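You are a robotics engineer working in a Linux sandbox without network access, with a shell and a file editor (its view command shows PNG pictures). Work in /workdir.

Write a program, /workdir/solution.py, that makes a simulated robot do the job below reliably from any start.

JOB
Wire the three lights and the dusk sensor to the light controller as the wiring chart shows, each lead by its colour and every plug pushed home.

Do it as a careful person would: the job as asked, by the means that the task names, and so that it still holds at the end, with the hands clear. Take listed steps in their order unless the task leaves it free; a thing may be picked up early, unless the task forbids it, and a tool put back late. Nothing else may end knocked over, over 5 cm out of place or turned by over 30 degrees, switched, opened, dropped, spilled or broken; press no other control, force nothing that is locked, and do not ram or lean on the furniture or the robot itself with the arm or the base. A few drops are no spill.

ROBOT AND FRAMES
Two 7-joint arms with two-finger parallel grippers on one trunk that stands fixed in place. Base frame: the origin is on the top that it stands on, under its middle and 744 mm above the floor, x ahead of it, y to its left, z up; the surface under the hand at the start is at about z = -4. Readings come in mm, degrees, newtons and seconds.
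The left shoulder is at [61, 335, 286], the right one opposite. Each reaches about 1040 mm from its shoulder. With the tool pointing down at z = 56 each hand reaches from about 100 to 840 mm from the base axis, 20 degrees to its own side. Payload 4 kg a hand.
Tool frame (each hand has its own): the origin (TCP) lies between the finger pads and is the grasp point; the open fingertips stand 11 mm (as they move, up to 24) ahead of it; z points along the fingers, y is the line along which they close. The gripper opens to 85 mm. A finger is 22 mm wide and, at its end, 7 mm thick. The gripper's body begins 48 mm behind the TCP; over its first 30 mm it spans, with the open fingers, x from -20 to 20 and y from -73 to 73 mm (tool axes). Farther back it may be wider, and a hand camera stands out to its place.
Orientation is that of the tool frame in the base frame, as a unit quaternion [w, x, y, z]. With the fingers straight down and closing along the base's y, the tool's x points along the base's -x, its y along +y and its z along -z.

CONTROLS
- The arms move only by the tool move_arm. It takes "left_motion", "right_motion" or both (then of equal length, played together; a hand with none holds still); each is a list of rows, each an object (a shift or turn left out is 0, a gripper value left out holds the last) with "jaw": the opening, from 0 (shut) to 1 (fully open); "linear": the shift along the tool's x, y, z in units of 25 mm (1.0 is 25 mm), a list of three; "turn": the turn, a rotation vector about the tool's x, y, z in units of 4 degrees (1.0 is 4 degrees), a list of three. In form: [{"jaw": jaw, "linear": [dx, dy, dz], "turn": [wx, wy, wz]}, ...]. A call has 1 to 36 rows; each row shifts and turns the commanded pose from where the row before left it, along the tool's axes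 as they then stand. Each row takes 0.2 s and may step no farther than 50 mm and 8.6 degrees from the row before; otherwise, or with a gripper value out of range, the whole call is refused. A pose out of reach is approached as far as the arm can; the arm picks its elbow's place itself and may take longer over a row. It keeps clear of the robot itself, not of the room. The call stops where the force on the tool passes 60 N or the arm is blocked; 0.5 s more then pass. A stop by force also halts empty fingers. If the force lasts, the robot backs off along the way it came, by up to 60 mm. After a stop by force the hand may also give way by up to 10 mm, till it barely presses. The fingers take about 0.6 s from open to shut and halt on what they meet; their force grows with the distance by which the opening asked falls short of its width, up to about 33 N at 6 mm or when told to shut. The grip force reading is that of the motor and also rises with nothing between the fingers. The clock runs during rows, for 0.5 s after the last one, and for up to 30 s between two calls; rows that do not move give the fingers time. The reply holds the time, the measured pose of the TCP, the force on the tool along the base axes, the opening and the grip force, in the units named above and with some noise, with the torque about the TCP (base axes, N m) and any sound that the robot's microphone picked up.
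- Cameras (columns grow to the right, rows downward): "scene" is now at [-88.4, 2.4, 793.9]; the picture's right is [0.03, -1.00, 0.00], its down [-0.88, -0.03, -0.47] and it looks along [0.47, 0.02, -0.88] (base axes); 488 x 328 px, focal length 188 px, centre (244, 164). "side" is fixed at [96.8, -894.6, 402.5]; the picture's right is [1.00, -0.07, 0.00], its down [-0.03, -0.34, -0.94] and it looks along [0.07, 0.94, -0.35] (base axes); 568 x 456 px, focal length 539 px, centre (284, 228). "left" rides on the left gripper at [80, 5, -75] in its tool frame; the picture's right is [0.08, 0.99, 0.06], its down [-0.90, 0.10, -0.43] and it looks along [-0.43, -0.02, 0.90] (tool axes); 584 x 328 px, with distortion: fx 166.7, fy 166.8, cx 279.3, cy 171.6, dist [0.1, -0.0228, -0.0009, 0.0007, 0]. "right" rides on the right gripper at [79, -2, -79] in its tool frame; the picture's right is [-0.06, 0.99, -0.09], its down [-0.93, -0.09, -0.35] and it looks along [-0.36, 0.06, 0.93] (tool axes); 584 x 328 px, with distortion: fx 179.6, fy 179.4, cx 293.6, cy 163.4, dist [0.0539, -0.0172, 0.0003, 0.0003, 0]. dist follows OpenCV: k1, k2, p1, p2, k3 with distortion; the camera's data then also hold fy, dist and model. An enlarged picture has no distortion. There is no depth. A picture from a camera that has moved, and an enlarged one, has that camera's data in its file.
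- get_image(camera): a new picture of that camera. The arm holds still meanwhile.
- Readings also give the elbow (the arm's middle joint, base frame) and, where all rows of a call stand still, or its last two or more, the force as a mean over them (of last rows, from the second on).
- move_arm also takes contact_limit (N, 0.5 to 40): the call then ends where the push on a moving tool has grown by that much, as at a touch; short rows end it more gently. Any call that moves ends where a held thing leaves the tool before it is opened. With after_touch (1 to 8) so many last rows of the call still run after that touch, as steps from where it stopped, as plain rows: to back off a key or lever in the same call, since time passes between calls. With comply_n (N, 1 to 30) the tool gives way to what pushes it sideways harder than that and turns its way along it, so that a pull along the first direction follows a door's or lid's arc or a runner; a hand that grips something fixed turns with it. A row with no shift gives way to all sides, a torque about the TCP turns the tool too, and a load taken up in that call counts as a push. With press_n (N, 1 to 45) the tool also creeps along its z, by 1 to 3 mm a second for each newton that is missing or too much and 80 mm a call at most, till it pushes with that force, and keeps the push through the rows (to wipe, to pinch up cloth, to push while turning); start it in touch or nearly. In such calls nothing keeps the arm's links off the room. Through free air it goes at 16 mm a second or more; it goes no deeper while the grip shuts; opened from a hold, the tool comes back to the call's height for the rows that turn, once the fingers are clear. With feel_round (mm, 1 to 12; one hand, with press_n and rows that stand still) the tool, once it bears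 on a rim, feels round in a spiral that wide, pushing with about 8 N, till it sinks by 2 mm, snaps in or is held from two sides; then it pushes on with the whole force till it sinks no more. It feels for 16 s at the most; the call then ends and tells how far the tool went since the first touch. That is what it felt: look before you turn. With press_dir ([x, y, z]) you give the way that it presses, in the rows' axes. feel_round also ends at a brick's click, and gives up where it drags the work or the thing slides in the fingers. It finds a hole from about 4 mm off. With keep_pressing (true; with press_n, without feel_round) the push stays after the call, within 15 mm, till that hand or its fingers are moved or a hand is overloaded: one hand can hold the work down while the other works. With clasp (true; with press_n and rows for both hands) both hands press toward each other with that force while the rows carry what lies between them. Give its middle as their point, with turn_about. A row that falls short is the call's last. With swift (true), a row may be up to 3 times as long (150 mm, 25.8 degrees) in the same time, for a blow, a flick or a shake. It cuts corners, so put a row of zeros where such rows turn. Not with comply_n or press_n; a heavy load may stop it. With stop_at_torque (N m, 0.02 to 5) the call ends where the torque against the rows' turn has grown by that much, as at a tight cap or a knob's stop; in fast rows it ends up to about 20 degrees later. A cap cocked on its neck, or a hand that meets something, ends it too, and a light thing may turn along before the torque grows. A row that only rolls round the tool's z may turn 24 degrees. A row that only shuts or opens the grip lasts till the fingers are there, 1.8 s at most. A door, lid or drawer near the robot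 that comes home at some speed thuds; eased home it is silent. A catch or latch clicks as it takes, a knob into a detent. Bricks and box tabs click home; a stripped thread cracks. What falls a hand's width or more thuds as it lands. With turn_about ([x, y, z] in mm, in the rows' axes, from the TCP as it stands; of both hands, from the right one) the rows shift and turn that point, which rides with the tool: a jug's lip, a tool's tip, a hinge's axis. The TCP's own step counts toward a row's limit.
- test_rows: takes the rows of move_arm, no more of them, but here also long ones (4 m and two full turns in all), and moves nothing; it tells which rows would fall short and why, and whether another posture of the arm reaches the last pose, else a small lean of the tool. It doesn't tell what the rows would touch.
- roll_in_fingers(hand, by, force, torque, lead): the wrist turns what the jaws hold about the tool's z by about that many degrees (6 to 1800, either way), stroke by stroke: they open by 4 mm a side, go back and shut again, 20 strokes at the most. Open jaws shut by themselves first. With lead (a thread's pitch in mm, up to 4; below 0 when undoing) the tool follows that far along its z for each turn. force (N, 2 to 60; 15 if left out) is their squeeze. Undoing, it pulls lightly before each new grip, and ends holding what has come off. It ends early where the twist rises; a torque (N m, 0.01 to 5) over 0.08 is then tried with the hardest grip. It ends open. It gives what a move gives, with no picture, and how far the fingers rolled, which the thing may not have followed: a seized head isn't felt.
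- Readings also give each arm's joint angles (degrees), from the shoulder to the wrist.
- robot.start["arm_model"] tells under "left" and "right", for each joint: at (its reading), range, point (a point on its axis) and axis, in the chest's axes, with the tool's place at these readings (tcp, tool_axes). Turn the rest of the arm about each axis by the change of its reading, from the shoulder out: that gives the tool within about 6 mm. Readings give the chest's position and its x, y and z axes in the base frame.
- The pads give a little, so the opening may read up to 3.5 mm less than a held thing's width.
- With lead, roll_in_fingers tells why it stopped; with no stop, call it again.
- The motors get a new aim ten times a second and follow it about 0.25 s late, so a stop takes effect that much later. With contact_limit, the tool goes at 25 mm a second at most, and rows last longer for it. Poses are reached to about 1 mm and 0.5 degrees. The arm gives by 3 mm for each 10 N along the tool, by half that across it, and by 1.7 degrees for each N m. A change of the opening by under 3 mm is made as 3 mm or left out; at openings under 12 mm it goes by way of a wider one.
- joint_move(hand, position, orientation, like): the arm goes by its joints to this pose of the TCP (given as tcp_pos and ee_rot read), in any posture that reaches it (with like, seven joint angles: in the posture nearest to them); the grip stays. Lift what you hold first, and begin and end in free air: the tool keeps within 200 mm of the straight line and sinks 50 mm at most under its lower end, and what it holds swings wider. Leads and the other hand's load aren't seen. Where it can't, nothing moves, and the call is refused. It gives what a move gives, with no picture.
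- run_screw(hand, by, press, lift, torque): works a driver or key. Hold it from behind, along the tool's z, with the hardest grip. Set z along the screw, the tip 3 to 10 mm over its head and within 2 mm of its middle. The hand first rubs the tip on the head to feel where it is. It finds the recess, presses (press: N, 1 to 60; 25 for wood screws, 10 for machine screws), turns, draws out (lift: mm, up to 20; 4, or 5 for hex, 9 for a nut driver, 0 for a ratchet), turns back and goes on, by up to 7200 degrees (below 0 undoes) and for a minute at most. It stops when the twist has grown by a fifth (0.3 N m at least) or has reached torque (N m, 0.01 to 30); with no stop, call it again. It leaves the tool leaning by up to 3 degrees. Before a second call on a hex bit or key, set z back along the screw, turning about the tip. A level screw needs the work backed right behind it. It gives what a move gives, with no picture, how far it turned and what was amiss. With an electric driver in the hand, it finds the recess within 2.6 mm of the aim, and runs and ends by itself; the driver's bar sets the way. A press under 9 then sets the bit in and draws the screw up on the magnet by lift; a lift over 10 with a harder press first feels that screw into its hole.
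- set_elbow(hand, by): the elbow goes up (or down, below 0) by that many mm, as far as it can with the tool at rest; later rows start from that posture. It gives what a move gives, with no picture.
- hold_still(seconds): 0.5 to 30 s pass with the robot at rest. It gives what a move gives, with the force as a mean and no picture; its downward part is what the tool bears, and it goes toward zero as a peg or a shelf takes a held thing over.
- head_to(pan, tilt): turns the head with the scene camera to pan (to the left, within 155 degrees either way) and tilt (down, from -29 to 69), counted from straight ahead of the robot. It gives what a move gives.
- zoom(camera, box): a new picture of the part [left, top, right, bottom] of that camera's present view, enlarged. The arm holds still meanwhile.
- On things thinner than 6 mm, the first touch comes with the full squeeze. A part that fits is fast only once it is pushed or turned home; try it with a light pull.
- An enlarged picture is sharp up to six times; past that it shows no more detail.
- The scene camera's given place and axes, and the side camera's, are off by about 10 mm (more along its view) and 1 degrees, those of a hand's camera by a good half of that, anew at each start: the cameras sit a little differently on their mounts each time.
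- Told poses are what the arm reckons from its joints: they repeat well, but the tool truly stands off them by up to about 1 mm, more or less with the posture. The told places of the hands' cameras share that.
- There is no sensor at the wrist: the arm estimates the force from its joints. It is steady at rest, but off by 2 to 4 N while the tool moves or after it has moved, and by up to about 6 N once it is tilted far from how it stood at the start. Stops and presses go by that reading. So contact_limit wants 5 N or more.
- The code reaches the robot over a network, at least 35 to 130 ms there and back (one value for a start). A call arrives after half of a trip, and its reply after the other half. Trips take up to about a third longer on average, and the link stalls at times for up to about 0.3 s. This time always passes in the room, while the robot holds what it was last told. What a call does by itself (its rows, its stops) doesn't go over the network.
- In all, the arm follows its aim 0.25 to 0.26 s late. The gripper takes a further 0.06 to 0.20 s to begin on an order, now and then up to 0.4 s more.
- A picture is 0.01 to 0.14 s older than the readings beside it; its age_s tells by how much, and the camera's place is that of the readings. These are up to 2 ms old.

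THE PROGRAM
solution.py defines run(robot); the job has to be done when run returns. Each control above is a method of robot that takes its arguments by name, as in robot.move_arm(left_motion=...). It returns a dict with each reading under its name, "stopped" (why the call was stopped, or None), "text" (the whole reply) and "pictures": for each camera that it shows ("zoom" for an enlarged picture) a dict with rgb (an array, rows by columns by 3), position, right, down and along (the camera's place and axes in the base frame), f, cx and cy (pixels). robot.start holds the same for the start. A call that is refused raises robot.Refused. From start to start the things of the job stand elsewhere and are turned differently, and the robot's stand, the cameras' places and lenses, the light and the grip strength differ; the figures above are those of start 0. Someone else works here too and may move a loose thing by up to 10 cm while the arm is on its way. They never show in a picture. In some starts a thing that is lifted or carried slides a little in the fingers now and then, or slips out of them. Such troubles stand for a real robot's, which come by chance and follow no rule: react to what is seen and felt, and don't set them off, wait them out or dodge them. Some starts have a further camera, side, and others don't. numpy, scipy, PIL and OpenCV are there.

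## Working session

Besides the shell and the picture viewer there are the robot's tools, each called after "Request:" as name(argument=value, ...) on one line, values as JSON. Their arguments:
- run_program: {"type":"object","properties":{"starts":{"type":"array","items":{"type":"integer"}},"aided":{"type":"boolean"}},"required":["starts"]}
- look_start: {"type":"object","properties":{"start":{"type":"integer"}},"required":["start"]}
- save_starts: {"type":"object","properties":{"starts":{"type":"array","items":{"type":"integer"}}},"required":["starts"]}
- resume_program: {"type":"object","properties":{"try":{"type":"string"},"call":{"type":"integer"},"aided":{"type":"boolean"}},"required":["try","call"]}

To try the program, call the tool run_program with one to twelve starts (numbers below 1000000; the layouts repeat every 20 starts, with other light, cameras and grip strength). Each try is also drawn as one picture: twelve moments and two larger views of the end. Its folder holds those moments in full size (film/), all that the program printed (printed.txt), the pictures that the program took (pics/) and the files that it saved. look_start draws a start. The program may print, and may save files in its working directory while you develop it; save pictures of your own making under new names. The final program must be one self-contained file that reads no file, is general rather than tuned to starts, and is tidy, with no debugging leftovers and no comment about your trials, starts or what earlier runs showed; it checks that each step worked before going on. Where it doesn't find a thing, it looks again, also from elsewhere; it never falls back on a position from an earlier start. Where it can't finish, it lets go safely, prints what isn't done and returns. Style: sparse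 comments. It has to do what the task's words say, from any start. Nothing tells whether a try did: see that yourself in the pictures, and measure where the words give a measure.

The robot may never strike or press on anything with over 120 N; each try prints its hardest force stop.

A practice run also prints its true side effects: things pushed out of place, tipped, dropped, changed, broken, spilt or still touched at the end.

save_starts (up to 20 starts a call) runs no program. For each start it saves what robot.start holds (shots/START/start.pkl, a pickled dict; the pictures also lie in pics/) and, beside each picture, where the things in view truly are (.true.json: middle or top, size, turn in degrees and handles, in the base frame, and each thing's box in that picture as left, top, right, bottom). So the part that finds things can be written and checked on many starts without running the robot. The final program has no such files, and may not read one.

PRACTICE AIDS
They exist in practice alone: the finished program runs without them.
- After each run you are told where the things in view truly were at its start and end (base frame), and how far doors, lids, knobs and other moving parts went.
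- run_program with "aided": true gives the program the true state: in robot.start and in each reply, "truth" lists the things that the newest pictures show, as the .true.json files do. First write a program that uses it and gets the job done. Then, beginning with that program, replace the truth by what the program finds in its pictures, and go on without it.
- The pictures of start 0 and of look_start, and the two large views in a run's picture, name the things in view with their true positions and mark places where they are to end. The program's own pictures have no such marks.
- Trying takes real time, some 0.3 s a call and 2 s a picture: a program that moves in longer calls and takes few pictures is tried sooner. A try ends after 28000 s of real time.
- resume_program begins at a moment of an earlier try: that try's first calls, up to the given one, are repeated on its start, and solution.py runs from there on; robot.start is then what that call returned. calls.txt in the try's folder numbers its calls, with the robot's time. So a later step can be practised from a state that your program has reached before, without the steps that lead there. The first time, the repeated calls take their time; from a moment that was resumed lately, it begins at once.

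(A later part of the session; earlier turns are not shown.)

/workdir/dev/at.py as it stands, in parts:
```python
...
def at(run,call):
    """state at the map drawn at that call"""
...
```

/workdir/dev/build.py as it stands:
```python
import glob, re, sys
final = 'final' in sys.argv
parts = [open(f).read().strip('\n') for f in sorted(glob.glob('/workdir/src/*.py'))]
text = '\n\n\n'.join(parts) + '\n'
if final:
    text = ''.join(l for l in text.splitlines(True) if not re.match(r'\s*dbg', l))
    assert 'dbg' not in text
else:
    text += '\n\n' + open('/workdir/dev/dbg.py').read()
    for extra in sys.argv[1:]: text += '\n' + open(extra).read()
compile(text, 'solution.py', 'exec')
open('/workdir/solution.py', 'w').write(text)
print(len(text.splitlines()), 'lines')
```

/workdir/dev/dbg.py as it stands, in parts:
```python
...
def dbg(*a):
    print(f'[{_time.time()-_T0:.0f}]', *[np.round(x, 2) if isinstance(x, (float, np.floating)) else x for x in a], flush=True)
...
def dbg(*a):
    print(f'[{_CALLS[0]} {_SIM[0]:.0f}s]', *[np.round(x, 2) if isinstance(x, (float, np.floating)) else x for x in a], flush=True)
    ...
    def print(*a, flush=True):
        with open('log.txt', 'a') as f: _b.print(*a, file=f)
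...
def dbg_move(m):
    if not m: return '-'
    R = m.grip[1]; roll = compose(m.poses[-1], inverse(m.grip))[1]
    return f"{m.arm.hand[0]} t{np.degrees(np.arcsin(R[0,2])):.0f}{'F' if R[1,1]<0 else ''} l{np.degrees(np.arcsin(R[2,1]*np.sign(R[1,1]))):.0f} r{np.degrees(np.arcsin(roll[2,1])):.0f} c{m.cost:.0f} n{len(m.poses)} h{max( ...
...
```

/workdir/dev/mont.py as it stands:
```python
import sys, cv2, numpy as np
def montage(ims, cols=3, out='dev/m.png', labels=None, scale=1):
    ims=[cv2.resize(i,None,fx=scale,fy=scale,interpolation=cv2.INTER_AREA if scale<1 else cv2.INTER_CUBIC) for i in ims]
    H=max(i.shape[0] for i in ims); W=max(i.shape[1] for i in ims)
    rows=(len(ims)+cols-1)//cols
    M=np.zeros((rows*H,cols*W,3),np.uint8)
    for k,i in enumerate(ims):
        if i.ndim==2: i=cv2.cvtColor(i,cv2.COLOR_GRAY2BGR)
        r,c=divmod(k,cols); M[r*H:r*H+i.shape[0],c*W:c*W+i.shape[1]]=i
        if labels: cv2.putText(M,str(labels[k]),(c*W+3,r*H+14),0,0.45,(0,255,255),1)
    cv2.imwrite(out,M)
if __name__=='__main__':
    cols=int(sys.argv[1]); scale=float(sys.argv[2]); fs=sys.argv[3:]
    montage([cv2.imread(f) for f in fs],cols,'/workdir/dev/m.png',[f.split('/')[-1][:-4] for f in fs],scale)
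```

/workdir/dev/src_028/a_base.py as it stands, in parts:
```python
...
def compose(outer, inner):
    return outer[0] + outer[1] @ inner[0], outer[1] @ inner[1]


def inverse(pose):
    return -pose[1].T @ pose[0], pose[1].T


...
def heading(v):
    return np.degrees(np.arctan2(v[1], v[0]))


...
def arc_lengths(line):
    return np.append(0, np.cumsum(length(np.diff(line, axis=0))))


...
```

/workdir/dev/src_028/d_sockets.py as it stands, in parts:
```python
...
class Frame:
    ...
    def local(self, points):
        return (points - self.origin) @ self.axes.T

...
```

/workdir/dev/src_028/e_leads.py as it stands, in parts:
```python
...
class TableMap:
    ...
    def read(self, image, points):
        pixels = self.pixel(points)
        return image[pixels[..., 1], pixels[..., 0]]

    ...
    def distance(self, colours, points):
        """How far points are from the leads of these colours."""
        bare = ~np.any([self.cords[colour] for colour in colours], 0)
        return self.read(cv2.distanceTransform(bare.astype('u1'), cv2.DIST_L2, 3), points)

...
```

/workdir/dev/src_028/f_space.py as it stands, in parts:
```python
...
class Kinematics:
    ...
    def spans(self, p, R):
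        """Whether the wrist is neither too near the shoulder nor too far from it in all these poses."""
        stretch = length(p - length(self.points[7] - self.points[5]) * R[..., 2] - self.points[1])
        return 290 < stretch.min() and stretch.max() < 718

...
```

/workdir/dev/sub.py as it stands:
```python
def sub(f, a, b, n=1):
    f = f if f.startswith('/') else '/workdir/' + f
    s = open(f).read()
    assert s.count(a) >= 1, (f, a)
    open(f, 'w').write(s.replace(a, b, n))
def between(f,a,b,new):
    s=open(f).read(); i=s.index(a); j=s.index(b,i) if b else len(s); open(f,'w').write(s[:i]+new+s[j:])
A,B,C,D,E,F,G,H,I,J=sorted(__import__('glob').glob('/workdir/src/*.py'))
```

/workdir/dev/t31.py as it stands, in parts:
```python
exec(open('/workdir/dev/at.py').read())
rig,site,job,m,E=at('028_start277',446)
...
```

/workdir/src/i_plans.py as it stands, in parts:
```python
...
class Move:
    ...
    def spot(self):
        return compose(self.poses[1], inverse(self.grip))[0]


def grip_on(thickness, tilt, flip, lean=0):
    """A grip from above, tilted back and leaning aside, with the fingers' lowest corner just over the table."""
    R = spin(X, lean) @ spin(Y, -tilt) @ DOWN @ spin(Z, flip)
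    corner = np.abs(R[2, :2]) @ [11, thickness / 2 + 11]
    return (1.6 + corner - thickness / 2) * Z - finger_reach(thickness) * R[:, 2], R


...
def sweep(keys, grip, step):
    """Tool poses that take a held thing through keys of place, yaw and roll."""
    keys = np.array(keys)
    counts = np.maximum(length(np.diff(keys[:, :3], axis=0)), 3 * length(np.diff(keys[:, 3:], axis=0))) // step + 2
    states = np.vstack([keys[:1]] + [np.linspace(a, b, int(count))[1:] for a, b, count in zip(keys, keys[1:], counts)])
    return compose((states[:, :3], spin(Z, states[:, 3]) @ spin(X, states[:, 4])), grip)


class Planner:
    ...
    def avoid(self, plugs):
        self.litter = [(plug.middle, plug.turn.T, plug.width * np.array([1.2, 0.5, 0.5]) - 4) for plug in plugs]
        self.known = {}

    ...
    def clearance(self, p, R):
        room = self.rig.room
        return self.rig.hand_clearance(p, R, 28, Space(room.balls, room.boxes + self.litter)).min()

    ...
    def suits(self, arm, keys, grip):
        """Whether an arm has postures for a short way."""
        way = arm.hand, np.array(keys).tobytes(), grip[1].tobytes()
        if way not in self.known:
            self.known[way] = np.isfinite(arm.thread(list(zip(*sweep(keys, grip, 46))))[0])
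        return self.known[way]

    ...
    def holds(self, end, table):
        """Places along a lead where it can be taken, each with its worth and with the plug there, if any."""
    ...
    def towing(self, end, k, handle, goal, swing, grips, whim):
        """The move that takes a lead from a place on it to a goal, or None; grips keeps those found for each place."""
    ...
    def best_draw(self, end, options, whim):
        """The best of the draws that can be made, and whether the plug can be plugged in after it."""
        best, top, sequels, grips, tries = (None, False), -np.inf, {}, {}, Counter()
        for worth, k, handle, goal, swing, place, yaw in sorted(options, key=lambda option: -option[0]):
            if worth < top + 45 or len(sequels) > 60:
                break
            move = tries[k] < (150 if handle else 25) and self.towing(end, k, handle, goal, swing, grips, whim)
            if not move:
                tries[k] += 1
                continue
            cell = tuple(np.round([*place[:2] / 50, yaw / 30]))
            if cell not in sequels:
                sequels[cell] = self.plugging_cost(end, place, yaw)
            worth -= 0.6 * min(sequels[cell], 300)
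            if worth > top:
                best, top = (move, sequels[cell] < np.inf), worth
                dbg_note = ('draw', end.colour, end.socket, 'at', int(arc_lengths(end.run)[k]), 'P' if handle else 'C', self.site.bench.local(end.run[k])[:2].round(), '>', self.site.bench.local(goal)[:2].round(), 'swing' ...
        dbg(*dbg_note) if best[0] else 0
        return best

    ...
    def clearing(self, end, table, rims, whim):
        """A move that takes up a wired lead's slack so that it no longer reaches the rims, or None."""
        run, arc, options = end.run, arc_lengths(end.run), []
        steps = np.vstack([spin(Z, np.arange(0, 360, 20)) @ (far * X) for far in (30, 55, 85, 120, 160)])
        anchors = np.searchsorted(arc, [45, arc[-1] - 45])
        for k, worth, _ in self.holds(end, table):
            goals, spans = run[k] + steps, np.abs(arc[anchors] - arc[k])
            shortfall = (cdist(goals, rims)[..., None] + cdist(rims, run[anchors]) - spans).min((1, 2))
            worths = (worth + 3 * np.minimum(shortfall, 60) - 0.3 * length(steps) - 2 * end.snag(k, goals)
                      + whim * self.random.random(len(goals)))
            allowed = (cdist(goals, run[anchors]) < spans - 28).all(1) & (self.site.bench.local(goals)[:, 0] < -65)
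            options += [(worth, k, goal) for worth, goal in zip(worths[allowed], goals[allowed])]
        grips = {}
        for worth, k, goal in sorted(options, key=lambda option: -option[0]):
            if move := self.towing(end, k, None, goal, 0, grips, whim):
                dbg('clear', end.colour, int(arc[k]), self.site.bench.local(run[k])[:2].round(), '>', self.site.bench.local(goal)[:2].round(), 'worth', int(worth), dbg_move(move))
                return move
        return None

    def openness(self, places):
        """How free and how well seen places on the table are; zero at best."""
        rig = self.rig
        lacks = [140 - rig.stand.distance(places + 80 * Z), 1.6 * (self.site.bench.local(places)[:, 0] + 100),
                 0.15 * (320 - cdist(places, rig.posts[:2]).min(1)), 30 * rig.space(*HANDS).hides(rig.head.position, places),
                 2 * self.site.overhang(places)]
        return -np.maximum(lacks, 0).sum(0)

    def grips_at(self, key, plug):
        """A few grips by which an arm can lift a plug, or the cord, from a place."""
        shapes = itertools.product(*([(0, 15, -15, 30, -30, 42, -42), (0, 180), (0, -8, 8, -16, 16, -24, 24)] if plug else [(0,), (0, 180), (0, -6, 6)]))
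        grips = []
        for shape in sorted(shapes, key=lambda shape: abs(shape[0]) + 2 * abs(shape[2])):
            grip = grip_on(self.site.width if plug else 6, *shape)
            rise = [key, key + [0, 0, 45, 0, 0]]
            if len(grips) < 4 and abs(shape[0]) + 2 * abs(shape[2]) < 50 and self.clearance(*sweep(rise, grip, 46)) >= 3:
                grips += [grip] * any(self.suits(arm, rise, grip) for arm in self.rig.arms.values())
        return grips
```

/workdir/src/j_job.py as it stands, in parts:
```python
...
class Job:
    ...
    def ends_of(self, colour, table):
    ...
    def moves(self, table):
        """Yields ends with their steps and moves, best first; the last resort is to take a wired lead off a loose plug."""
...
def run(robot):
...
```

Request:
run_program(starts=[297,317,337,281,285,289,291,293,296,282,298,283])

```text
start 297: the program ran to its end; ended at 1747 s after 1114 calls; force stops 0; side effects: dl yellow lead is still touched; picture: runs/029_start297/film.png
truly, at the start (base frame, mm): red lead middle [161.0, -102.0, 3.0]; red plug middle [192.0, 167.0, 7.0], turned -98.0 degrees; red plug middle [127.0, -372.0, 7.0], turned 177.0 degrees; blue lead middle [9.0, -295.0, 2.0]; blue plug middle [111.0, -72.0, 7.0], turned -135.0 degrees; blue plug middle [80.0, -520.0, 7.0], turned -51.0 degrees; yellow lead middle [183.0, -41.0, 2.0]; yellow plug middle [158.0, 231.0, 7.0], turned -24.0 degrees; yellow plug middle [174.0, -309.0, 9.0], turned 166.0 degrees; white lead middle [159.0, -181.0, 2.0]; white plug middle [129.0, 90.0, 7.0], turned 115.0 degrees; white plug middle [180.0, -452.0, 7.0], turned -70.0 degrees; wiring chart middle [502.0, -221.0, 125.0], turned -92.0 degrees
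truly, at the end (base frame, mm): red lead middle [146.0, -104.0, 18.0]; red plug middle [228.0, 30.0, 38.0], turned -85.0 degrees; red plug middle [226.0, -93.0, 38.0], turned 74.0 degrees; blue lead middle [109.0, 11.0, 13.0]; blue plug middle [230.0, 150.0, 38.0], turned -79.0 degrees; blue plug middle [226.0, -144.0, 37.0], turned 102.0 degrees; yellow lead middle [119.0, -327.0, 14.0]; yellow plug middle [225.0, -195.0, 37.0], turned -138.0 degrees; yellow plug middle [221.0, -490.0, 38.0], turned -89.0 degrees; white lead middle [144.0, -216.0, 21.0]; white plug middle [224.0, -246.0, 39.0], turned -106.0 degrees; white plug middle [221.0, -369.0, 38.0], turned 88.0 degrees
SEATED 8 calls 1114

start 317: the program ran to its end; ended at 2676 s after 1535 calls; force stops 0; side effects: dl yellow lead is still touched; picture: runs/029_start317/film.png
truly, at the start (base frame, mm): red lead middle [159.0, -101.0, 3.0]; red plug middle [192.0, 168.0, 7.0], turned -79.0 degrees; red plug middle [128.0, -370.0, 7.0], turned 168.0 degrees; blue lead middle [9.0, -295.0, 2.0]; blue plug middle [111.0, -72.0, 7.0], turned -135.0 degrees; blue plug middle [80.0, -520.0, 7.0], turned -50.0 degrees; yellow lead middle [184.0, -41.0, 2.0]; yellow plug middle [159.0, 231.0, 7.0], turned -21.0 degrees; yellow plug middle [174.0, -309.0, 9.0], turned 165.0 degrees; white lead middle [159.0, -182.0, 2.0]; white plug middle [121.0, 88.0, 7.0], turned 143.0 degrees; white plug middle [180.0, -452.0, 7.0], turned -73.0 degrees; wiring chart middle [502.0, -221.0, 125.0], turned -92.0 degrees
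truly, at the end (base frame, mm): red lead middle [200.0, -108.0, 22.0]; red plug middle [227.0, 30.0, 38.0], turned 87.0 degrees; red plug middle [226.0, -93.0, 38.0], turned -92.0 degrees; blue lead middle [145.0, -42.0, 16.0]; blue plug middle [230.0, 150.0, 38.0], turned 89.0 degrees; blue plug middle [225.0, -144.0, 37.0], turned -137.0 degrees; yellow lead middle [119.0, -326.0, 14.0]; yellow plug middle [223.0, -194.0, 37.0], turned -56.0 degrees; yellow plug middle [221.0, -490.0, 38.0], turned -91.0 degrees; white lead middle [124.0, -231.0, 12.0]; white plug middle [224.0, -245.0, 37.0], turned -88.0 degrees; white plug middle [222.0, -370.0, 37.0], turned 93.0 degrees
SEATED 8 calls 1532

start 337: the program ran to its end; ended at 1810 s after 1119 calls; force stops 0; side effects: dl yellow lead is still touched; picture: runs/029_start337/film.png
truly, at the start (base frame, mm): red lead middle [160.0, -102.0, 3.0]; red plug middle [192.0, 168.0, 7.0], turned -89.0 degrees; red plug middle [128.0, -371.0, 7.0], turned 167.0 degrees; blue lead middle [9.0, -295.0, 2.0]; blue plug middle [111.0, -72.0, 7.0], turned -136.0 degrees; blue plug middle [80.0, -520.0, 7.0], turned -51.0 degrees; yellow lead middle [183.0, -42.0, 2.0]; yellow plug middle [159.0, 230.0, 7.0], turned -28.0 degrees; yellow plug middle [173.0, -310.0, 9.0], turned 166.0 degrees; white lead middle [159.0, -181.0, 2.0]; white plug middle [125.0, 89.0, 7.0], turned 135.0 degrees; white plug middle [180.0, -452.0, 7.0], turned -86.0 degrees; wiring chart middle [502.0, -221.0, 125.0], turned -92.0 degrees
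truly, at the end (base frame, mm): red lead middle [173.0, -103.0, 24.0]; red plug middle [228.0, 30.0, 37.0], turned 75.0 degrees; red plug middle [226.0, -93.0, 38.0], turned -91.0 degrees; blue lead middle [144.0, -7.0, 12.0]; blue plug middle [229.0, 150.0, 37.0], turned 11.0 degrees; blue plug middle [225.0, -144.0, 37.0], turned 118.0 degrees; yellow lead middle [120.0, -361.0, 19.0]; yellow plug middle [225.0, -196.0, 38.0], turned 40.0 degrees; yellow plug middle [221.0, -490.0, 38.0], turned -91.0 degrees; white lead middle [121.0, -231.0, 20.0]; white plug middle [224.0, -246.0, 39.0], turned -100.0 degrees; white plug middle [222.0, -369.0, 37.0], turned 90.0 degrees
SEATED 8 calls 1119

start 281: the program ran to its end; ended at 1834 s after 1176 calls; force stops 0; side effects: none; picture: runs/029_start281/film.png
truly, at the start (base frame, mm): red lead middle [278.0, 320.0, -1.0]; red plug middle [177.0, 567.0, 4.0], turned 45.0 degrees; red plug middle [272.0, 57.0, 4.0], turned 146.0 degrees; blue lead middle [122.0, 241.0, -1.0]; blue plug middle [126.0, 503.0, 4.0], turned -82.0 degrees; blue plug middle [68.0, -19.0, 4.0], turned -108.0 degrees; yellow lead middle [186.0, 138.0, -1.0]; yellow plug middle [172.0, 404.0, 4.0], turned -77.0 degrees; yellow plug middle [91.0, -85.0, 4.0], turned 173.0 degrees; white lead middle [248.0, 192.0, -1.0]; white plug middle [283.0, 402.0, 4.0], turned 7.0 degrees; white plug middle [203.0, -62.0, 4.0], turned -75.0 degrees; wiring chart middle [566.0, 160.0, 134.0], turned -93.0 degrees
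truly, at the end (base frame, mm): red lead middle [200.0, 294.0, 17.0]; red plug middle [322.0, 375.0, 37.0], turned -96.0 degrees; red plug middle [310.0, 256.0, 37.0], turned 85.0 degrees; blue lead middle [195.0, 348.0, 13.0]; blue plug middle [335.0, 494.0, 37.0], turned -93.0 degrees; blue plug middle [305.0, 203.0, 37.0], turned 62.0 degrees; yellow lead middle [160.0, 17.0, 13.0]; yellow plug middle [299.0, 149.0, 37.0], turned -93.0 degrees; yellow plug middle [269.0, -143.0, 37.0], turned 107.0 degrees; white lead middle [171.0, 2.0, 18.0]; white plug middle [293.0, 95.0, 37.0], turned -102.0 degrees; white plug middle [281.0, -24.0, 37.0], turned 125.0 degrees
SEATED 8 calls 1176

start 285: the program ran to its end; ended at 2452 s after 1381 calls; force stops 0; side effects: none; picture: runs/029_start285/film.png
truly, at the start (base frame, mm): red lead middle [182.0, 65.0, -3.0]; red plug middle [150.0, 330.0, 2.0], turned 5.0 degrees; red plug middle [194.0, -190.0, 2.0], turned -44.0 degrees; blue lead middle [-50.0, 3.0, -4.0]; blue plug middle [33.0, 216.0, 2.0], turned -111.0 degrees; blue plug middle [12.0, -253.0, 2.0], turned -57.0 degrees; yellow lead middle [195.0, 170.0, -3.0]; yellow plug middle [249.0, 427.0, 2.0], turned -77.0 degrees; yellow plug middle [123.0, -81.0, 2.0], turned -158.0 degrees; white lead middle [239.0, -87.0, -3.0]; white plug middle [222.0, 177.0, 2.0], turned -56.0 degrees; white plug middle [276.0, -348.0, 2.0], turned -100.0 degrees; wiring chart middle [539.0, -111.0, 127.0], turned -89.0 degrees; lamp carton middle [573.0, 514.0, 40.0], turned -127.0 degrees
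truly, at the end (base frame, mm): red lead middle [248.0, 195.0, 8.0]; red plug middle [293.0, 211.0, 33.0], turned 86.0 degrees; red plug middle [289.0, 89.0, 33.0], turned 88.0 degrees; blue lead middle [214.0, 150.0, 12.0]; blue plug middle [298.0, 331.0, 33.0], turned 88.0 degrees; blue plug middle [287.0, 37.0, 33.0], turned 88.0 degrees; yellow lead middle [187.0, -109.0, 12.0]; yellow plug middle [285.0, -15.0, 34.0], turned 88.0 degrees; yellow plug middle [274.0, -309.0, 33.0], turned 99.0 degrees; white lead middle [172.0, -71.0, 11.0]; white plug middle [282.0, -66.0, 33.0], turned 87.0 degrees; white plug middle [279.0, -189.0, 33.0], turned -167.0 degrees
SEATED 8 calls 1381

start 289: the program ran to its end; ended at 1437 s after 978 calls; force stops 0; side effects: none; picture: runs/029_start289/film.png
truly, at the start (base frame, mm): red lead middle [226.0, 241.0, 1.0]; red plug middle [169.0, 508.0, 6.0], turned -71.0 degrees; red plug middle [282.0, -26.0, 6.0], turned -155.0 degrees; blue lead middle [64.0, -5.0, 1.0]; blue plug middle [25.0, 250.0, 6.0], turned -80.0 degrees; blue plug middle [106.0, -236.0, 6.0], turned -73.0 degrees; yellow lead middle [191.0, 236.0, 2.0]; yellow plug middle [266.0, 480.0, 7.0], turned -113.0 degrees; yellow plug middle [180.0, -35.0, 6.0], turned 50.0 degrees; white lead middle [215.0, 133.0, 2.0]; white plug middle [263.0, 392.0, 9.0], turned 93.0 degrees; white plug middle [229.0, -138.0, 6.0], turned 80.0 degrees; wiring chart middle [546.0, 141.0, 135.0], turned -80.0 degrees; lamp carton middle [587.0, 618.0, 43.0], turned -92.0 degrees
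truly, at the end (base frame, mm): red lead middle [153.0, 197.0, 9.0]; red plug middle [278.0, 296.0, 38.0], turned 86.0 degrees; red plug middle [285.0, 175.0, 39.0], turned -91.0 degrees; blue lead middle [219.0, 212.0, 27.0]; blue plug middle [272.0, 415.0, 39.0], turned -85.0 degrees; blue plug middle [288.0, 122.0, 39.0], turned -87.0 degrees; yellow lead middle [182.0, -67.0, 13.0]; yellow plug middle [291.0, 70.0, 38.0], turned 76.0 degrees; yellow plug middle [307.0, -223.0, 39.0], turned -89.0 degrees; white lead middle [157.0, -42.0, 13.0]; white plug middle [294.0, 17.0, 39.0], turned 14.0 degrees; white plug middle [300.0, -104.0, 38.0], turned 161.0 degrees
SEATED 8 calls 978

start 291: the program ran to its end; ended at 1456 s after 980 calls; force stops 0; side effects: none; picture: runs/029_start291/film.png
truly, at the start (base frame, mm): red lead middle [273.0, -59.0, -5.0]; red plug middle [229.0, 204.0, 0.0], turned -70.0 degrees; red plug middle [294.0, -323.0, 0.0], turned 119.0 degrees; blue lead middle [122.0, -300.0, -5.0]; blue plug middle [67.0, -42.0, 0.0], turned -88.0 degrees; blue plug middle [164.0, -559.0, 0.0], turned -49.0 degrees; yellow lead middle [164.0, -109.0, -5.0]; yellow plug middle [123.0, 130.0, 0.0], turned -74.0 degrees; yellow plug middle [163.0, -374.0, 0.0], turned -93.0 degrees; white lead middle [180.0, -184.0, -5.0]; white plug middle [201.0, 79.0, 0.0], turned -101.0 degrees; white plug middle [211.0, -449.0, 0.0], turned -72.0 degrees; wiring chart middle [543.0, -114.0, 117.0], turned -87.0 degrees
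truly, at the end (base frame, mm): red lead middle [224.0, -120.0, 12.0]; red plug middle [284.0, 34.0, 31.0], turned 35.0 degrees; red plug middle [298.0, -88.0, 31.0], turned 102.0 degrees; blue lead middle [166.0, -5.0, 7.0]; blue plug middle [272.0, 153.0, 31.0], turned 96.0 degrees; blue plug middle [304.0, -140.0, 32.0], turned 26.0 degrees; yellow lead middle [207.0, -316.0, 6.0]; yellow plug middle [309.0, -190.0, 31.0], turned -84.0 degrees; yellow plug middle [341.0, -483.0, 31.0], turned 98.0 degrees; white lead middle [215.0, -275.0, 8.0]; white plug middle [315.0, -242.0, 31.0], turned -71.0 degrees; white plug middle [328.0, -364.0, 31.0], turned 104.0 degrees
SEATED 8 calls 980

start 293: the program ran to its end; ended at 1628 s after 1096 calls; force stops 0; side effects: none; picture: runs/029_start293/film.png
truly, at the start (base frame, mm): red lead middle [192.0, 281.0, -4.0]; red plug middle [248.0, 545.0, 2.0], turned -98.0 degrees; red plug middle [174.0, 9.0, 2.0], turned -76.0 degrees; blue lead middle [119.0, 55.0, -4.0]; blue plug middle [125.0, 296.0, 2.0], turned -178.0 degrees; blue plug middle [148.0, -206.0, 2.0], turned -93.0 degrees; yellow lead middle [150.0, 212.0, -4.0]; yellow plug middle [146.0, 488.0, 2.0], turned -97.0 degrees; yellow plug middle [157.0, -63.0, 2.0], turned -127.0 degrees; white lead middle [235.0, 177.0, -4.0]; white plug middle [300.0, 418.0, 2.0], turned -143.0 degrees; white plug middle [271.0, -87.0, 2.0], turned -68.0 degrees; wiring chart middle [583.0, 104.0, 131.0], turned -95.0 degrees; lamp carton middle [634.0, 625.0, 36.0], turned -58.0 degrees
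truly, at the end (base frame, mm): red lead middle [192.0, 262.0, 18.0]; red plug middle [319.0, 368.0, 35.0], turned 86.0 degrees; red plug middle [309.0, 251.0, 37.0], turned -75.0 degrees; blue lead middle [195.0, 343.0, 8.0]; blue plug middle [329.0, 488.0, 35.0], turned -94.0 degrees; blue plug middle [305.0, 196.0, 36.0], turned -94.0 degrees; yellow lead middle [164.0, 10.0, 10.0]; yellow plug middle [301.0, 142.0, 35.0], turned 83.0 degrees; yellow plug middle [279.0, -150.0, 35.0], turned 173.0 degrees; white lead middle [156.0, 59.0, 12.0]; white plug middle [297.0, 87.0, 35.0], turned 34.0 degrees; white plug middle [288.0, -30.0, 35.0], turned 99.0 degrees
SEATED 8 calls 1096

start 296: the program ran to its end; ended at 2420 s after 1401 calls; force stops 0; side effects: none; picture: runs/029_start296/film.png
truly, at the start (base frame, mm): red lead middle [192.0, -293.0, 0.0]; red plug middle [159.0, -21.0, 5.0], turned -79.0 degrees; red plug middle [181.0, -562.0, 5.0], turned -145.0 degrees; blue lead middle [135.0, -282.0, 0.0]; blue plug middle [81.0, -33.0, 5.0], turned -67.0 degrees; blue plug middle [41.0, -524.0, 5.0], turned -85.0 degrees; yellow lead middle [178.0, -207.0, 1.0]; yellow plug middle [140.0, 63.0, 5.0], turned -42.0 degrees; white lead middle [263.0, -230.0, 0.0]; white plug middle [231.0, 32.0, 5.0], turned -75.0 degrees; white plug middle [280.0, -487.0, 5.0], turned -88.0 degrees; wiring chart middle [545.0, -242.0, 139.0], turned -86.0 degrees
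truly, at the end (base frame, mm): red lead middle [233.0, -133.0, 20.0]; red plug middle [288.0, -3.0, 39.0], turned 11.0 degrees; red plug middle [292.0, -120.0, 39.0], turned 92.0 degrees; blue lead middle [164.0, -21.0, 14.0]; blue plug middle [284.0, 117.0, 39.0], turned 89.0 degrees; blue plug middle [291.0, -174.0, 38.0], turned 91.0 degrees; yellow lead middle [245.0, -374.0, 14.0]; yellow plug middle [295.0, -230.0, 39.0], turned -3.0 degrees; yellow plug middle [306.0, -523.0, 39.0], turned -88.0 degrees; white lead middle [194.0, -276.0, 17.0]; white plug middle [297.0, -286.0, 39.0], turned -84.0 degrees; white plug middle [301.0, -401.0, 39.0], turned 92.0 degrees
SEATED 8 calls 1401

start 282: the program ran to its end; ended at 1296 s after 857 calls; force stops 0; side effects: none; picture: runs/029_start282/film.png
truly, at the start (base frame, mm): red lead middle [319.0, 201.0, -2.0]; red plug middle [334.0, 471.0, 3.0], turned -88.0 degrees; red plug middle [234.0, -50.0, 4.0], turned -118.0 degrees; blue lead middle [147.0, 43.0, -2.0]; blue plug middle [136.0, 282.0, 3.0], turned -89.0 degrees; blue plug middle [104.0, -198.0, 3.0], turned -90.0 degrees; yellow lead middle [146.0, 114.0, -1.0]; yellow plug middle [168.0, 373.0, 3.0], turned -102.0 degrees; yellow plug middle [176.0, -128.0, 4.0], turned -41.0 degrees; white lead middle [255.0, 28.0, -1.0]; white plug middle [246.0, 287.0, 3.0], turned 175.0 degrees; white plug middle [281.0, -237.0, 3.0], turned -98.0 degrees; wiring chart middle [603.0, 176.0, 126.0], turned -95.0 degrees; lamp carton middle [653.0, 651.0, 38.0], turned -144.0 degrees
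truly, at the end (base frame, mm): red lead middle [235.0, 226.0, 12.0]; red plug middle [348.0, 344.0, 38.0], turned 84.0 degrees; red plug middle [337.0, 228.0, 38.0], turned -142.0 degrees; blue lead middle [238.0, 332.0, 15.0]; blue plug middle [358.0, 464.0, 38.0], turned 83.0 degrees; blue plug middle [332.0, 173.0, 38.0], turned 33.0 degrees; yellow lead middle [192.0, -17.0, 9.0]; yellow plug middle [327.0, 117.0, 38.0], turned 81.0 degrees; yellow plug middle [301.0, -174.0, 38.0], turned -152.0 degrees; white lead middle [180.0, -3.0, 13.0]; white plug middle [322.0, 61.0, 38.0], turned -124.0 degrees; white plug middle [312.0, -55.0, 38.0], turned 162.0 degrees
SEATED 8 calls 857

start 298: the program ran to its end; ended at 1185 s after 724 calls; force stops 0; side effects: none; picture: runs/029_start298/film.png
truly, at the start (base frame, mm): red lead middle [191.0, 152.0, -2.0]; red plug middle [130.0, 409.0, 0.0], turned -75.0 degrees; red plug middle [221.0, -109.0, 0.0], turned -57.0 degrees; blue lead middle [51.0, 3.0, -5.0]; blue plug middle [40.0, 246.0, 0.0], turned -93.0 degrees; blue plug middle [16.0, -243.0, 0.0], turned -106.0 degrees; yellow lead middle [205.0, 153.0, 0.0]; yellow plug middle [249.0, 408.0, 0.0], turned -174.0 degrees; yellow plug middle [137.0, -97.0, 1.0], turned -126.0 degrees; white lead middle [203.0, 40.0, -2.0]; white plug middle [254.0, 302.0, 0.0], turned -179.0 degrees; white plug middle [178.0, -225.0, 0.0], turned -148.0 degrees; wiring chart middle [531.0, 120.0, 132.0], turned -95.0 degrees; lamp carton middle [606.0, 570.0, 38.0], turned -96.0 degrees
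truly, at the end (base frame, mm): red lead middle [182.0, 181.0, 11.0]; red plug middle [285.0, 277.0, 31.0], turned 83.0 degrees; red plug middle [274.0, 154.0, 32.0], turned 85.0 degrees; blue lead middle [191.0, 207.0, 15.0]; blue plug middle [296.0, 396.0, 32.0], turned 89.0 degrees; blue plug middle [270.0, 104.0, 31.0], turned -117.0 degrees; yellow lead middle [157.0, -48.0, 9.0]; yellow plug middle [265.0, 54.0, 32.0], turned 94.0 degrees; yellow plug middle [237.0, -240.0, 31.0], turned 90.0 degrees; white lead middle [190.0, -9.0, 33.0]; white plug middle [260.0, 2.0, 32.0], turned 84.0 degrees; white plug middle [247.0, -120.0, 31.0], turned 131.0 degrees
SEATED 8 calls 723

start 283: the program ran to its end; ended at 813 s after 577 calls; force stops 0; side effects: none; picture: runs/029_start283/film.png
truly, at the start (base frame, mm): red lead middle [173.0, 110.0, 0.0]; red plug middle [218.0, 343.0, 6.0], turned 139.0 degrees; red plug middle [157.0, -145.0, 5.0], turned -5.0 degrees; blue lead middle [226.0, 33.0, 2.0]; blue plug middle [134.0, 286.0, 5.0], turned -61.0 degrees; blue plug middle [299.0, -228.0, 5.0], turned -178.0 degrees; yellow lead middle [252.0, 83.0, 0.0]; yellow plug middle [257.0, 355.0, 5.0], turned -96.0 degrees; yellow plug middle [215.0, -186.0, 5.0], turned -101.0 degrees; white lead middle [225.0, -81.0, 1.0]; white plug middle [211.0, 192.0, 5.0], turned -87.0 degrees; white plug middle [241.0, -353.0, 5.0], turned -89.0 degrees; wiring chart middle [572.0, 46.0, 133.0], turned -86.0 degrees; tie carton middle [646.0, -487.0, 22.0], turned -54.0 degrees
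truly, at the end (base frame, mm): red lead middle [178.0, 111.0, 10.0]; red plug middle [307.0, 178.0, 35.0], turned -78.0 degrees; red plug middle [316.0, 54.0, 36.0], turned 161.0 degrees; blue lead middle [203.0, 101.0, 13.0]; blue plug middle [298.0, 298.0, 36.0], turned 93.0 degrees; blue plug middle [319.0, 4.0, 36.0], turned 43.0 degrees; yellow lead middle [212.0, -216.0, 13.0]; yellow plug middle [323.0, -46.0, 36.0], turned 113.0 degrees; yellow plug middle [344.0, -341.0, 36.0], turned 97.0 degrees; white lead middle [208.0, -116.0, 13.0]; white plug middle [327.0, -97.0, 36.0], turned 69.0 degrees; white plug middle [335.0, -221.0, 36.0], turned 98.0 degrees
SEATED 8 calls 577
```

```bash
cd /workdir && for s in 297 317 337; do echo == $s; sed -n '/stray/,$p' runs/029_start$s/log.txt | grep -v -e '> joint' -e 'seat ' -e resync -e 'hop off' -e 'stray [rbw].* [1-9][0-9]\+\.[0-9]*$' -e 'force on the tool changed' | sed -e 's/ [0-9]*s\]/]/' -e 's/  */ /g' | cut -c1-130 | head -24; done; python3 dev/mont.py 2 0.6 $(for s in 297 317 337; do ls runs/029_start$s/*map.jpg | tail -1; done) $(ls runs/029_start297/pics/*.png | tail -1)
```

```text
== 297
[915] stray blue 8.88 8.88
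[919] stray yellow -0.35 -0.34
[936] stray blue 8.88 9.0
[945] stray yellow -1.1 -0.34
[962] stray blue 8.88 8.88
[971] stray yellow -1.1 -0.34
[988] stray blue 8.88 9.0
[997] stray yellow -1.1 -0.34
[1014] stray blue 8.88 9.0
[1023] stray yellow -1.1 -0.34
[1040] stray blue 8.88 8.88
[1049] stray yellow -1.1 -0.34
[1066] stray blue 8.88 8.88
[1076] stray yellow -0.34 -0.34
[1093] stray blue 8.88 9.0
[1102] stray yellow -1.1 -0.34
a lead may still lie against the robot
not done: the leads are not all laid clear of the robot
== 317
[1381] stray yellow 0.0 -1.16
[1381] stray white 1.74 1.74
[1382] clear yellow 461 [-149. -6.] > [-122. 42.] worth -60 l t0 l0 r0 c20 n7 h70
the yellow cord is not where it was
[1408] stray yellow 0.0 -2.53
[1408] stray white 1.74 1.74
[1425] stray yellow 0.0 -2.43
[1425] stray white 1.74 1.74
[1426] clear yellow 459 [-149. -6.] > [-122. 42.] worth -186 l t0 l0 r0 c20 n7 h70
the yellow cord is not where it was
[1452] stray yellow 0.0 -2.53
[1452] stray white 1.74 1.74
[1469] stray yellow 0.0 -2.53
[1469] stray white 1.74 1.74
[1486] stray yellow 0.0 -2.43
[1486] stray white 1.74 1.74
[1503] stray yellow 0.0 -2.53
[1503] stray white 1.74 1.74
[1520] stray yellow 0.0 -2.53
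[1520] stray white 1.74 1.74
a lead may still lie against the robot
not done: the leads are not all laid clear of the robot
== 337
[969] stray yellow 6.02 -2.27
[985] stray yellow 6.02 -3.02
[1005] stray yellow 6.02 -3.02
[1025] stray yellow 6.02 -3.02
[1047] stray yellow 6.02 -3.02
[1067] stray yellow 6.02 -3.02
[1087] stray yellow 6.02 -3.02
[1107] stray yellow 6.02 -3.02
a lead may still lie against the robot
not done: the leads are not all laid clear of the robot
```

View /workdir/dev/m.png

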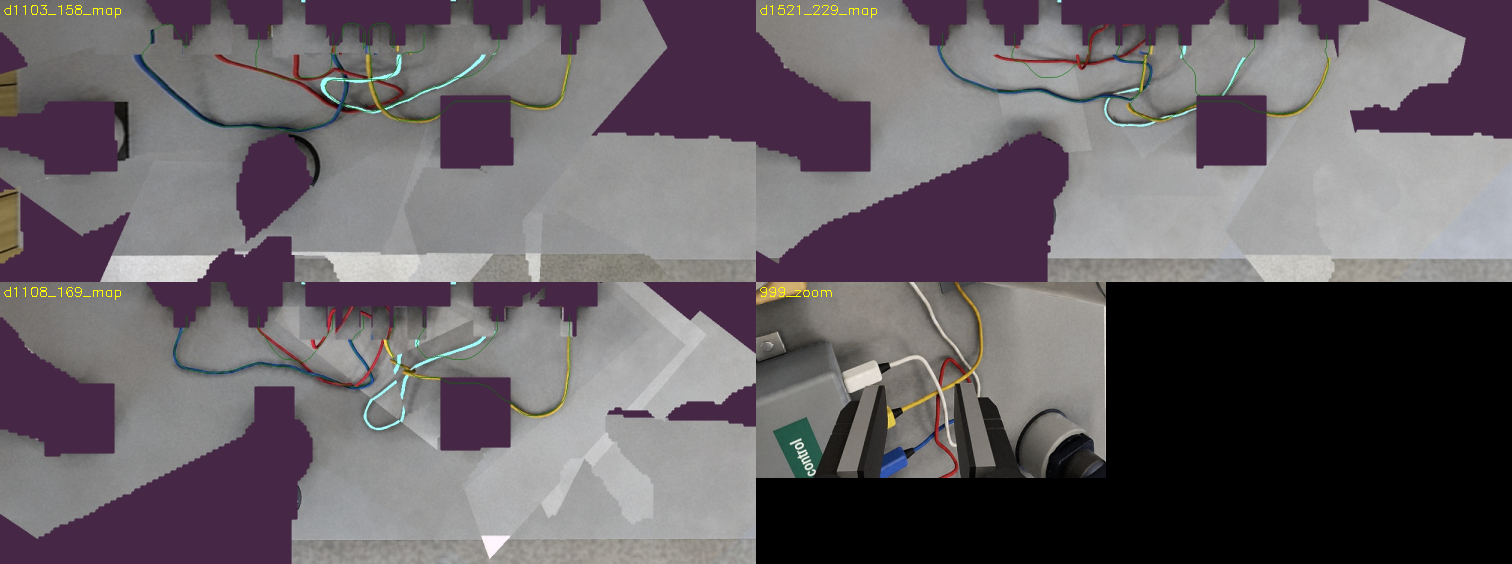

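```bash
cd /workdir && ls runs/029_start297/*map.jpg | tail -8 | head -2; ls runs/029_start317/*map.jpg | tail -8 | head -1;  ls runs/029_start337/*map.jpg | tail -8 | head -1; cat > dev/t32.py <<'EOF'
import sys
ARGS=sys.argv[1:]
exec(open('/workdir/dev/at.py').read())
for x in ARGS:
    r,c,col=x.split(':')
    rig,site,job,m,E=at(r,int(c)); P=job.planner; P.avoid([]); m.plugs=[]
    e=job.ends_of(col,m)[0]; arc=arc_lengths(e.run); b=site.bench
    print(x,e.socket,'len',arc[-1].round())
    for k,w,_ in P.holds(e,m):
        key=np.array([*e.run[k],heading(np.gradient(e.run,axis=0)[k]),0]); rise=[key,key+[0,0,45,0,0]]
        ok=[]
        for shape in itertools.product((0,20,-20,32,-32,44,-44),(0,180),(0,-6,6)):
            g=grip_on(6,*shape)
            if P.clearance(*sweep(rise,g,46))>=3: ok+=[a.hand[0]+str(shape[0]) for a in rig.arms.values() if a.kin.spans(*sweep(rise,g,46)) and P.suits(a,rise,g)]
        print('  ',int(arc[k]),b.local(e.run[k])[:2].round(),int(key[3]),int(w),sorted(set(ok)))
EOF
python3 dev/t32.py 029_start297:920:yellow 029_start317:1382:yellow 029_start317:1382:white 029_start337:970:yellow; python3 dev/mont.py 3 0.9 $(for s in 297 317 337; do ls -t runs/029_start$s/pics/*.png | sort -V | tail -1; done)
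```

```text
runs/029_start297/d0920_123_map.jpg
runs/029_start297/d0946_128_map.jpg
runs/029_start317/d1382_199_map.jpg
runs/029_start337/d0970_141_map.jpg
029_start297:920:yellow SENSOR len 642.0
   150 [-128. -324.] 114 90 ['r32', 'r44']
   163 [-133. -312.] 109 90 ['r32', 'r44']
   176 [-136. -300.] 98 90 ['r32', 'r44']
   188 [-138. -288.] 97 90 ['r32', 'r44']
   200 [-140. -276.] 94 90 ['r32', 'r44']
   212 [-140. -264.] 89 90 ['r44']
   224 [-140. -252.] 83 90 ['r44']
   236 [-137. -240.] 71 90 ['r44']
   249 [-132. -228.] 65 90 []
   400 [-157.  -87.] 110 90 ['l-20', 'l-32']
   413 [-160.  -75.] 98 90 ['l-20', 'l-32', 'l-44', 'r-44']
   425 [-161.  -63.] 89 90 ['l-20', 'l-32', 'l-44', 'r-44']
   437 [-161.  -51.] 89 90 ['l-20', 'l-32', 'l-44', 'r-32', 'r-44']
   449 [-161.  -39.] 79 90 ['l-20', 'l-32', 'l-44', 'l0', 'r-32', 'r-44']
029_start317:1382:yellow SENSOR len 639.0
   151 [-128. -294.] 134 90 ['r32', 'r44']
   167 [-138. -282.] 124 90 ['r32', 'r44']
   181 [-145. -270.] 112 90 ['r44']
   193 [-148. -258.] 98 90 ['r44']
   205 [-149. -246.] 89 90 ['r44']
   217 [-149. -234.] 87 90 ['r44']
   461 [-149.   -6.] 47 47 ['l-20', 'l-32', 'l-44', 'l0', 'r-32', 'r-44']
029_start317:1382:white SPOT len 334.0
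029_start337:970:yellow SENSOR len 610.0
   151 [-137. -315.] 175 90 []
   163 [-149. -313.] 159 90 ['r32', 'r44']
   177 [-161. -306.] 138 90 ['r32', 'r44']
   193 [-171. -294.] 124 90 ['r32', 'r44']
   206 [-177. -282.] 107 90 ['r32', 'r44']
   218 [-180. -270.] 100 90 ['r44']
   231 [-182. -258.] 91 90 ['r44']
   243 [-181. -246.] 71 90 ['r44']
   257 [-173. -234.] 46 90 []
   413 [-119.  -93.] 87 90 ['l-20', 'l-32', 'l-44', 'r-44']
   425 [-119.  -81.] 89 90 ['l-20', 'l-32', 'l-44', 'r-44']
```

View /workdir/dev/m.png

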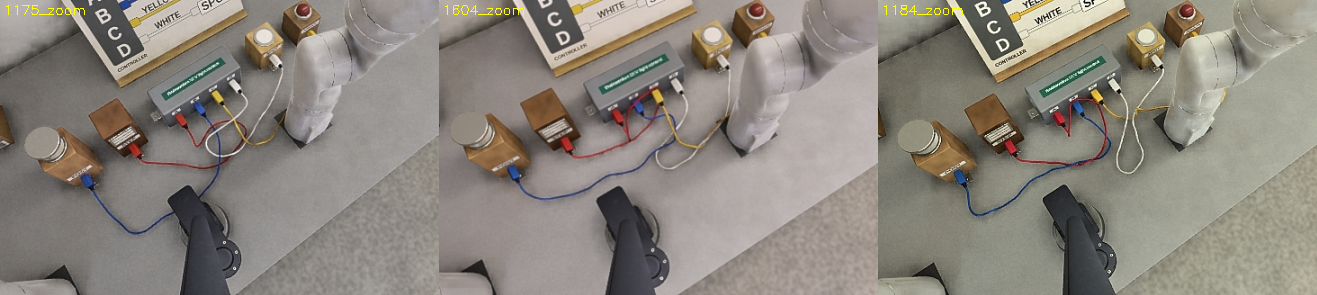

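```bash
cd /workdir && python3 - <<'EOF'
exec(open('dev/sub.py').read())
sub(I,'''        shapes = itertools.product(*([(0, 15, -15, 30, -30, 42, -42), (0, 180), (0, -8, 8, -16, 16, -24, 24)] if plug else [(0,), (0, 180), (0, -6, 6)]))
''','''        shapes = itertools.product((0, 16, -16, 31, -31, 43, -43), (0, 180), (0, -8, 8, -16, 16, -24, 24) if plug else (0, -6, 6))
''')
sub(I,'''        return compose(self.poses[1], inverse(self.grip))[0]

''','''        return compose(self.poses[1], inverse(self.grip))[0]

    @property
    def slant(self):
        return np.degrees(np.arccos(-self.grip[1][2, 2]))

''')
sub(I,'''            worth -= 0.6 * min(sequels[cell], 300)
''','''            worth -= 0.6 * min(sequels[cell], 300) + (1 if handle else 3) * max(move.slant - 8, 0)
''')
between(I,'''        grips = {}
        for worth, k, goal in sorted(options''','''    def openness''','''        moves, grips = {}, {}
        for worth, k, goal in sorted(options, key=lambda option: -option[0]):
            if len(moves) < 5 and k not in moves and (move := self.towing(end, k, None, goal, 0, grips, whim)):
                dbg('clear', end.colour, int(arc[k]), self.site.bench.local(run[k])[:2].round(), '>', self.site.bench.local(goal)[:2].round(), 'worth', int(worth), dbg_move(move))
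                moves[k] = worth - 2 * move.slant, move
        return max(moves.values(), key=lambda option: option[0], default=(0, None))[1]

''')
EOF
python3 dev/build.py; cat dev/rs.py; cat > dev/t32.py <<'EOF'
import sys
ARGS=sys.argv[1:]
exec(open('/workdir/dev/at.py').read())
for x in ARGS:
    r,c,col=x.split(':')
    rig,site,job,m,E=at(r,int(c)); P=job.planner; P.avoid([]); m.plugs=[]
    e=job.ends_of(col,m)[0]; t=time.time()
    points=m.points(8); rims = points[np.abs(rig.stand.distance(points) - 5) < 4]
    print(x,dbg_move(P.clearing(e,m,rims,0)),round(time.time()-t))
EOF
python3 dev/t32.py 029_start297:920:yellow 029_start317:1382:yellow 029_start337:970:yellow 028_start273:1179:red; grep -n '' runs/029_start297/calls.txt | sed -n '893,912p' | cut -c1-80
```

```text
2268 lines
# build a solution.py that resumes with the state saved in a try: rs.py TRY CALL BODYFILE
import sys,base64,zlib
R,CALL,BODY=sys.argv[1],int(sys.argv[2]),sys.argv[3]
exec(open('/workdir/dev/lib.py').read())
os.system('python3 /workdir/dev/build.py')
raw=pickle.load(open(glob.glob(f'/workdir/runs/{R}/*site.pkl')[0],'rb'))
st=raw[5]
for p in st['pictures'].values(): p['rgb']=np.zeros_like(p['rgb'])
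f=[f for f in sorted(glob.glob(f'/workdir/runs/{R}/*views.pkl')) if int(os.path.basename(f)[1:5])<=CALL][-1]
v=pickle.load(open(f,'rb')); v[5]['rgb']=np.zeros_like(v[5]['rgb'])
blob=base64.b64encode(zlib.compress(pickle.dumps([raw[0],raw[1],raw[2],st,v[2],v[3],v[5]])))
open('/workdir/solution.py','a').write(f'''
def _back(t):
    if isinstance(t,list): return [_back(x) for x in t]
    if isinstance(t,dict):
        d={{k:_back(x) for k,x in t.items() if k!='_cls'}}
        return globals()[t['_cls']](**d) if '_cls' in t else d
    return t
def run(robot):
    import base64,zlib,types
    bench,sockets,errors,st,seated,table,head=_back(_pickle.loads(zlib.decompress(base64.b64decode({blob!r}))))
    rig=Rig(types.SimpleNamespace(start=st)); rig.robot=robot; rig.errors=errors; rig.head=head; rig.table=bench.origin[2]=table
    _TRUTH['saved']=1
    rig.call('hold_still',seconds=0.5)
    for a in rig.arms.values(): a.aim=a.pose
    site=Site(rig); site.bench=bench; site.sockets=sockets; site.surveyed=True; site.seated=seated
    site.chart={{'red':('A','STEP'),'blue':('B','POST'),'yellow':('C','SENSOR'),'white':('D','SPOT')}}
    if seated: site.width=list(seated.values())[-1].width
    def seat(*names):
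        for c,ns in site.chart.items():
            for n in ns:
                if n in names and n not in seated: s=sockets[n]; seated[n]=Plug(c,s.at(-site.width),spin(Z,heading(s.inward)),site.width)
        site.furnish()
    site.furnish(); job=Job(site)
'''+''.join('    '+l for l in open(BODY)))
[0 0s] clear yellow 425 [-161.  -63.] > [-189.  -16.] worth -10 l t-16F l0 r0 c29 n7 h72
[0 0s] clear yellow 400 [-157.  -87.] > [-167.  -33.] worth -11 l t-16F l6 r0 c40 n7 h73
[0 0s] clear yellow 413 [-160.  -75.] > [-171.  -21.] worth -11 l t-16F l0 r0 c34 n7 h72
[0 0s] clear yellow 437 [-161.  -51.] > [-171.    3.] worth -16 r t-31 l0 r0 c59 n7 h72
[0 0s] clear yellow 449 [-161.  -39.] > [-152.   15.] worth -37 l t-16 l0 r0 c24 n7 h72
029_start297:920:yellow l t-16F l0 r0 c29 n7 h72 0
[0 0s] clear yellow 461 [-149.   -6.] > [-122.   42.] worth -60 l t0 l0 r0 c20 n7 h70
[0 0s] clear yellow 217 [-149. -234.] > [-168. -352.] worth -149 r t43 l0 r0 c39 n8 h71
[0 0s] clear yellow 205 [-149. -246.] > [-126. -364.] worth -262 r t43 l0 r0 c36 n8 h71
[0 0s] clear yellow 193 [-148. -258.] > [-126. -376.] worth -269 r t43 l0 r0 c34 n8 h71
[0 0s] clear yellow 167 [-138. -282.] > [ -76. -385.] worth -403 r t31 l0 r0 c33 n8 h72
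029_start317:1382:yellow l t0 l0 r0 c20 n7 h70 0
[0 0s] clear yellow 243 [-181. -246.] > [-190. -300.] worth -10 r t43 l0 r0 c38 n7 h71
[0 0s] clear yellow 231 [-182. -258.] > [ -89. -334.] worth -27 r t43 l0 r0 c33 n8 h71
[0 0s] clear yellow 193 [-171. -294.] > [ -78. -370.] worth -28 r t31 l-6 r-0 c31 n8 h74
[0 0s] clear yellow 177 [-161. -306.] > [ -68. -381.] worth -33 r t31 l-6 r-0 c28 n8 h74
[0 0s] clear yellow 413 [-119.  -93.] > [-135.  -10.] worth -38 l t-16F l0 r0 c38 n7 h72
029_start337:970:yellow l t-16F l0 r0 c38 n7 h72 1
[0 0s] clear red 242 [-200.   69.] > [-132.  -30.] worth -162 r t16 l0 r0 c34 n8 h67
[0 0s] clear red 413 [-179.  221.] > [-142.  298.] worth -173 l t-31 l-6 r-0 c60 n7 h68
[0 0s] clear red 226 [-188.   58.] > [-119.    8.] worth -289 r t16 l0 r0 c36 n7 h67
[0 0s] clear red 212 [-176.   52.] > [-78. -18.] worth -303 r t0 l-6 r0 c49 n8 h66
[0 0s] clear red 478 [-119.  230.] > [-102.  206.] worth -421 r t-16 l6 r0 c88 n6 h68
028_start273:1179:red r t16 l0 r0 c34 n8 h67 1
893:893 1539.6 s move_arm
894:894 1541.8 s move_arm
895:895 1545.2 s move_arm
896:896 1548.6 s move_arm
897:897 1552.0 s move_arm
898:898 1555.5 s joint_move
899:899 1558.2 s joint_move
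900:900 1558.3 s zoom
901:901 1558.4 s zoom
902:902 1558.5 s zoom
903:903 1558.6 s zoom
904:904 1558.7 s zoom
905:905 1558.8 s zoom
906:906 1558.9 s zoom
907:907 1559.0 s zoom
908:908 1559.1 s zoom
909:909 1559.2 s zoom
910:910 1562.6 s joint_move
911:911 1565.0 s joint_move
912:912 1565.1 s zoom
```

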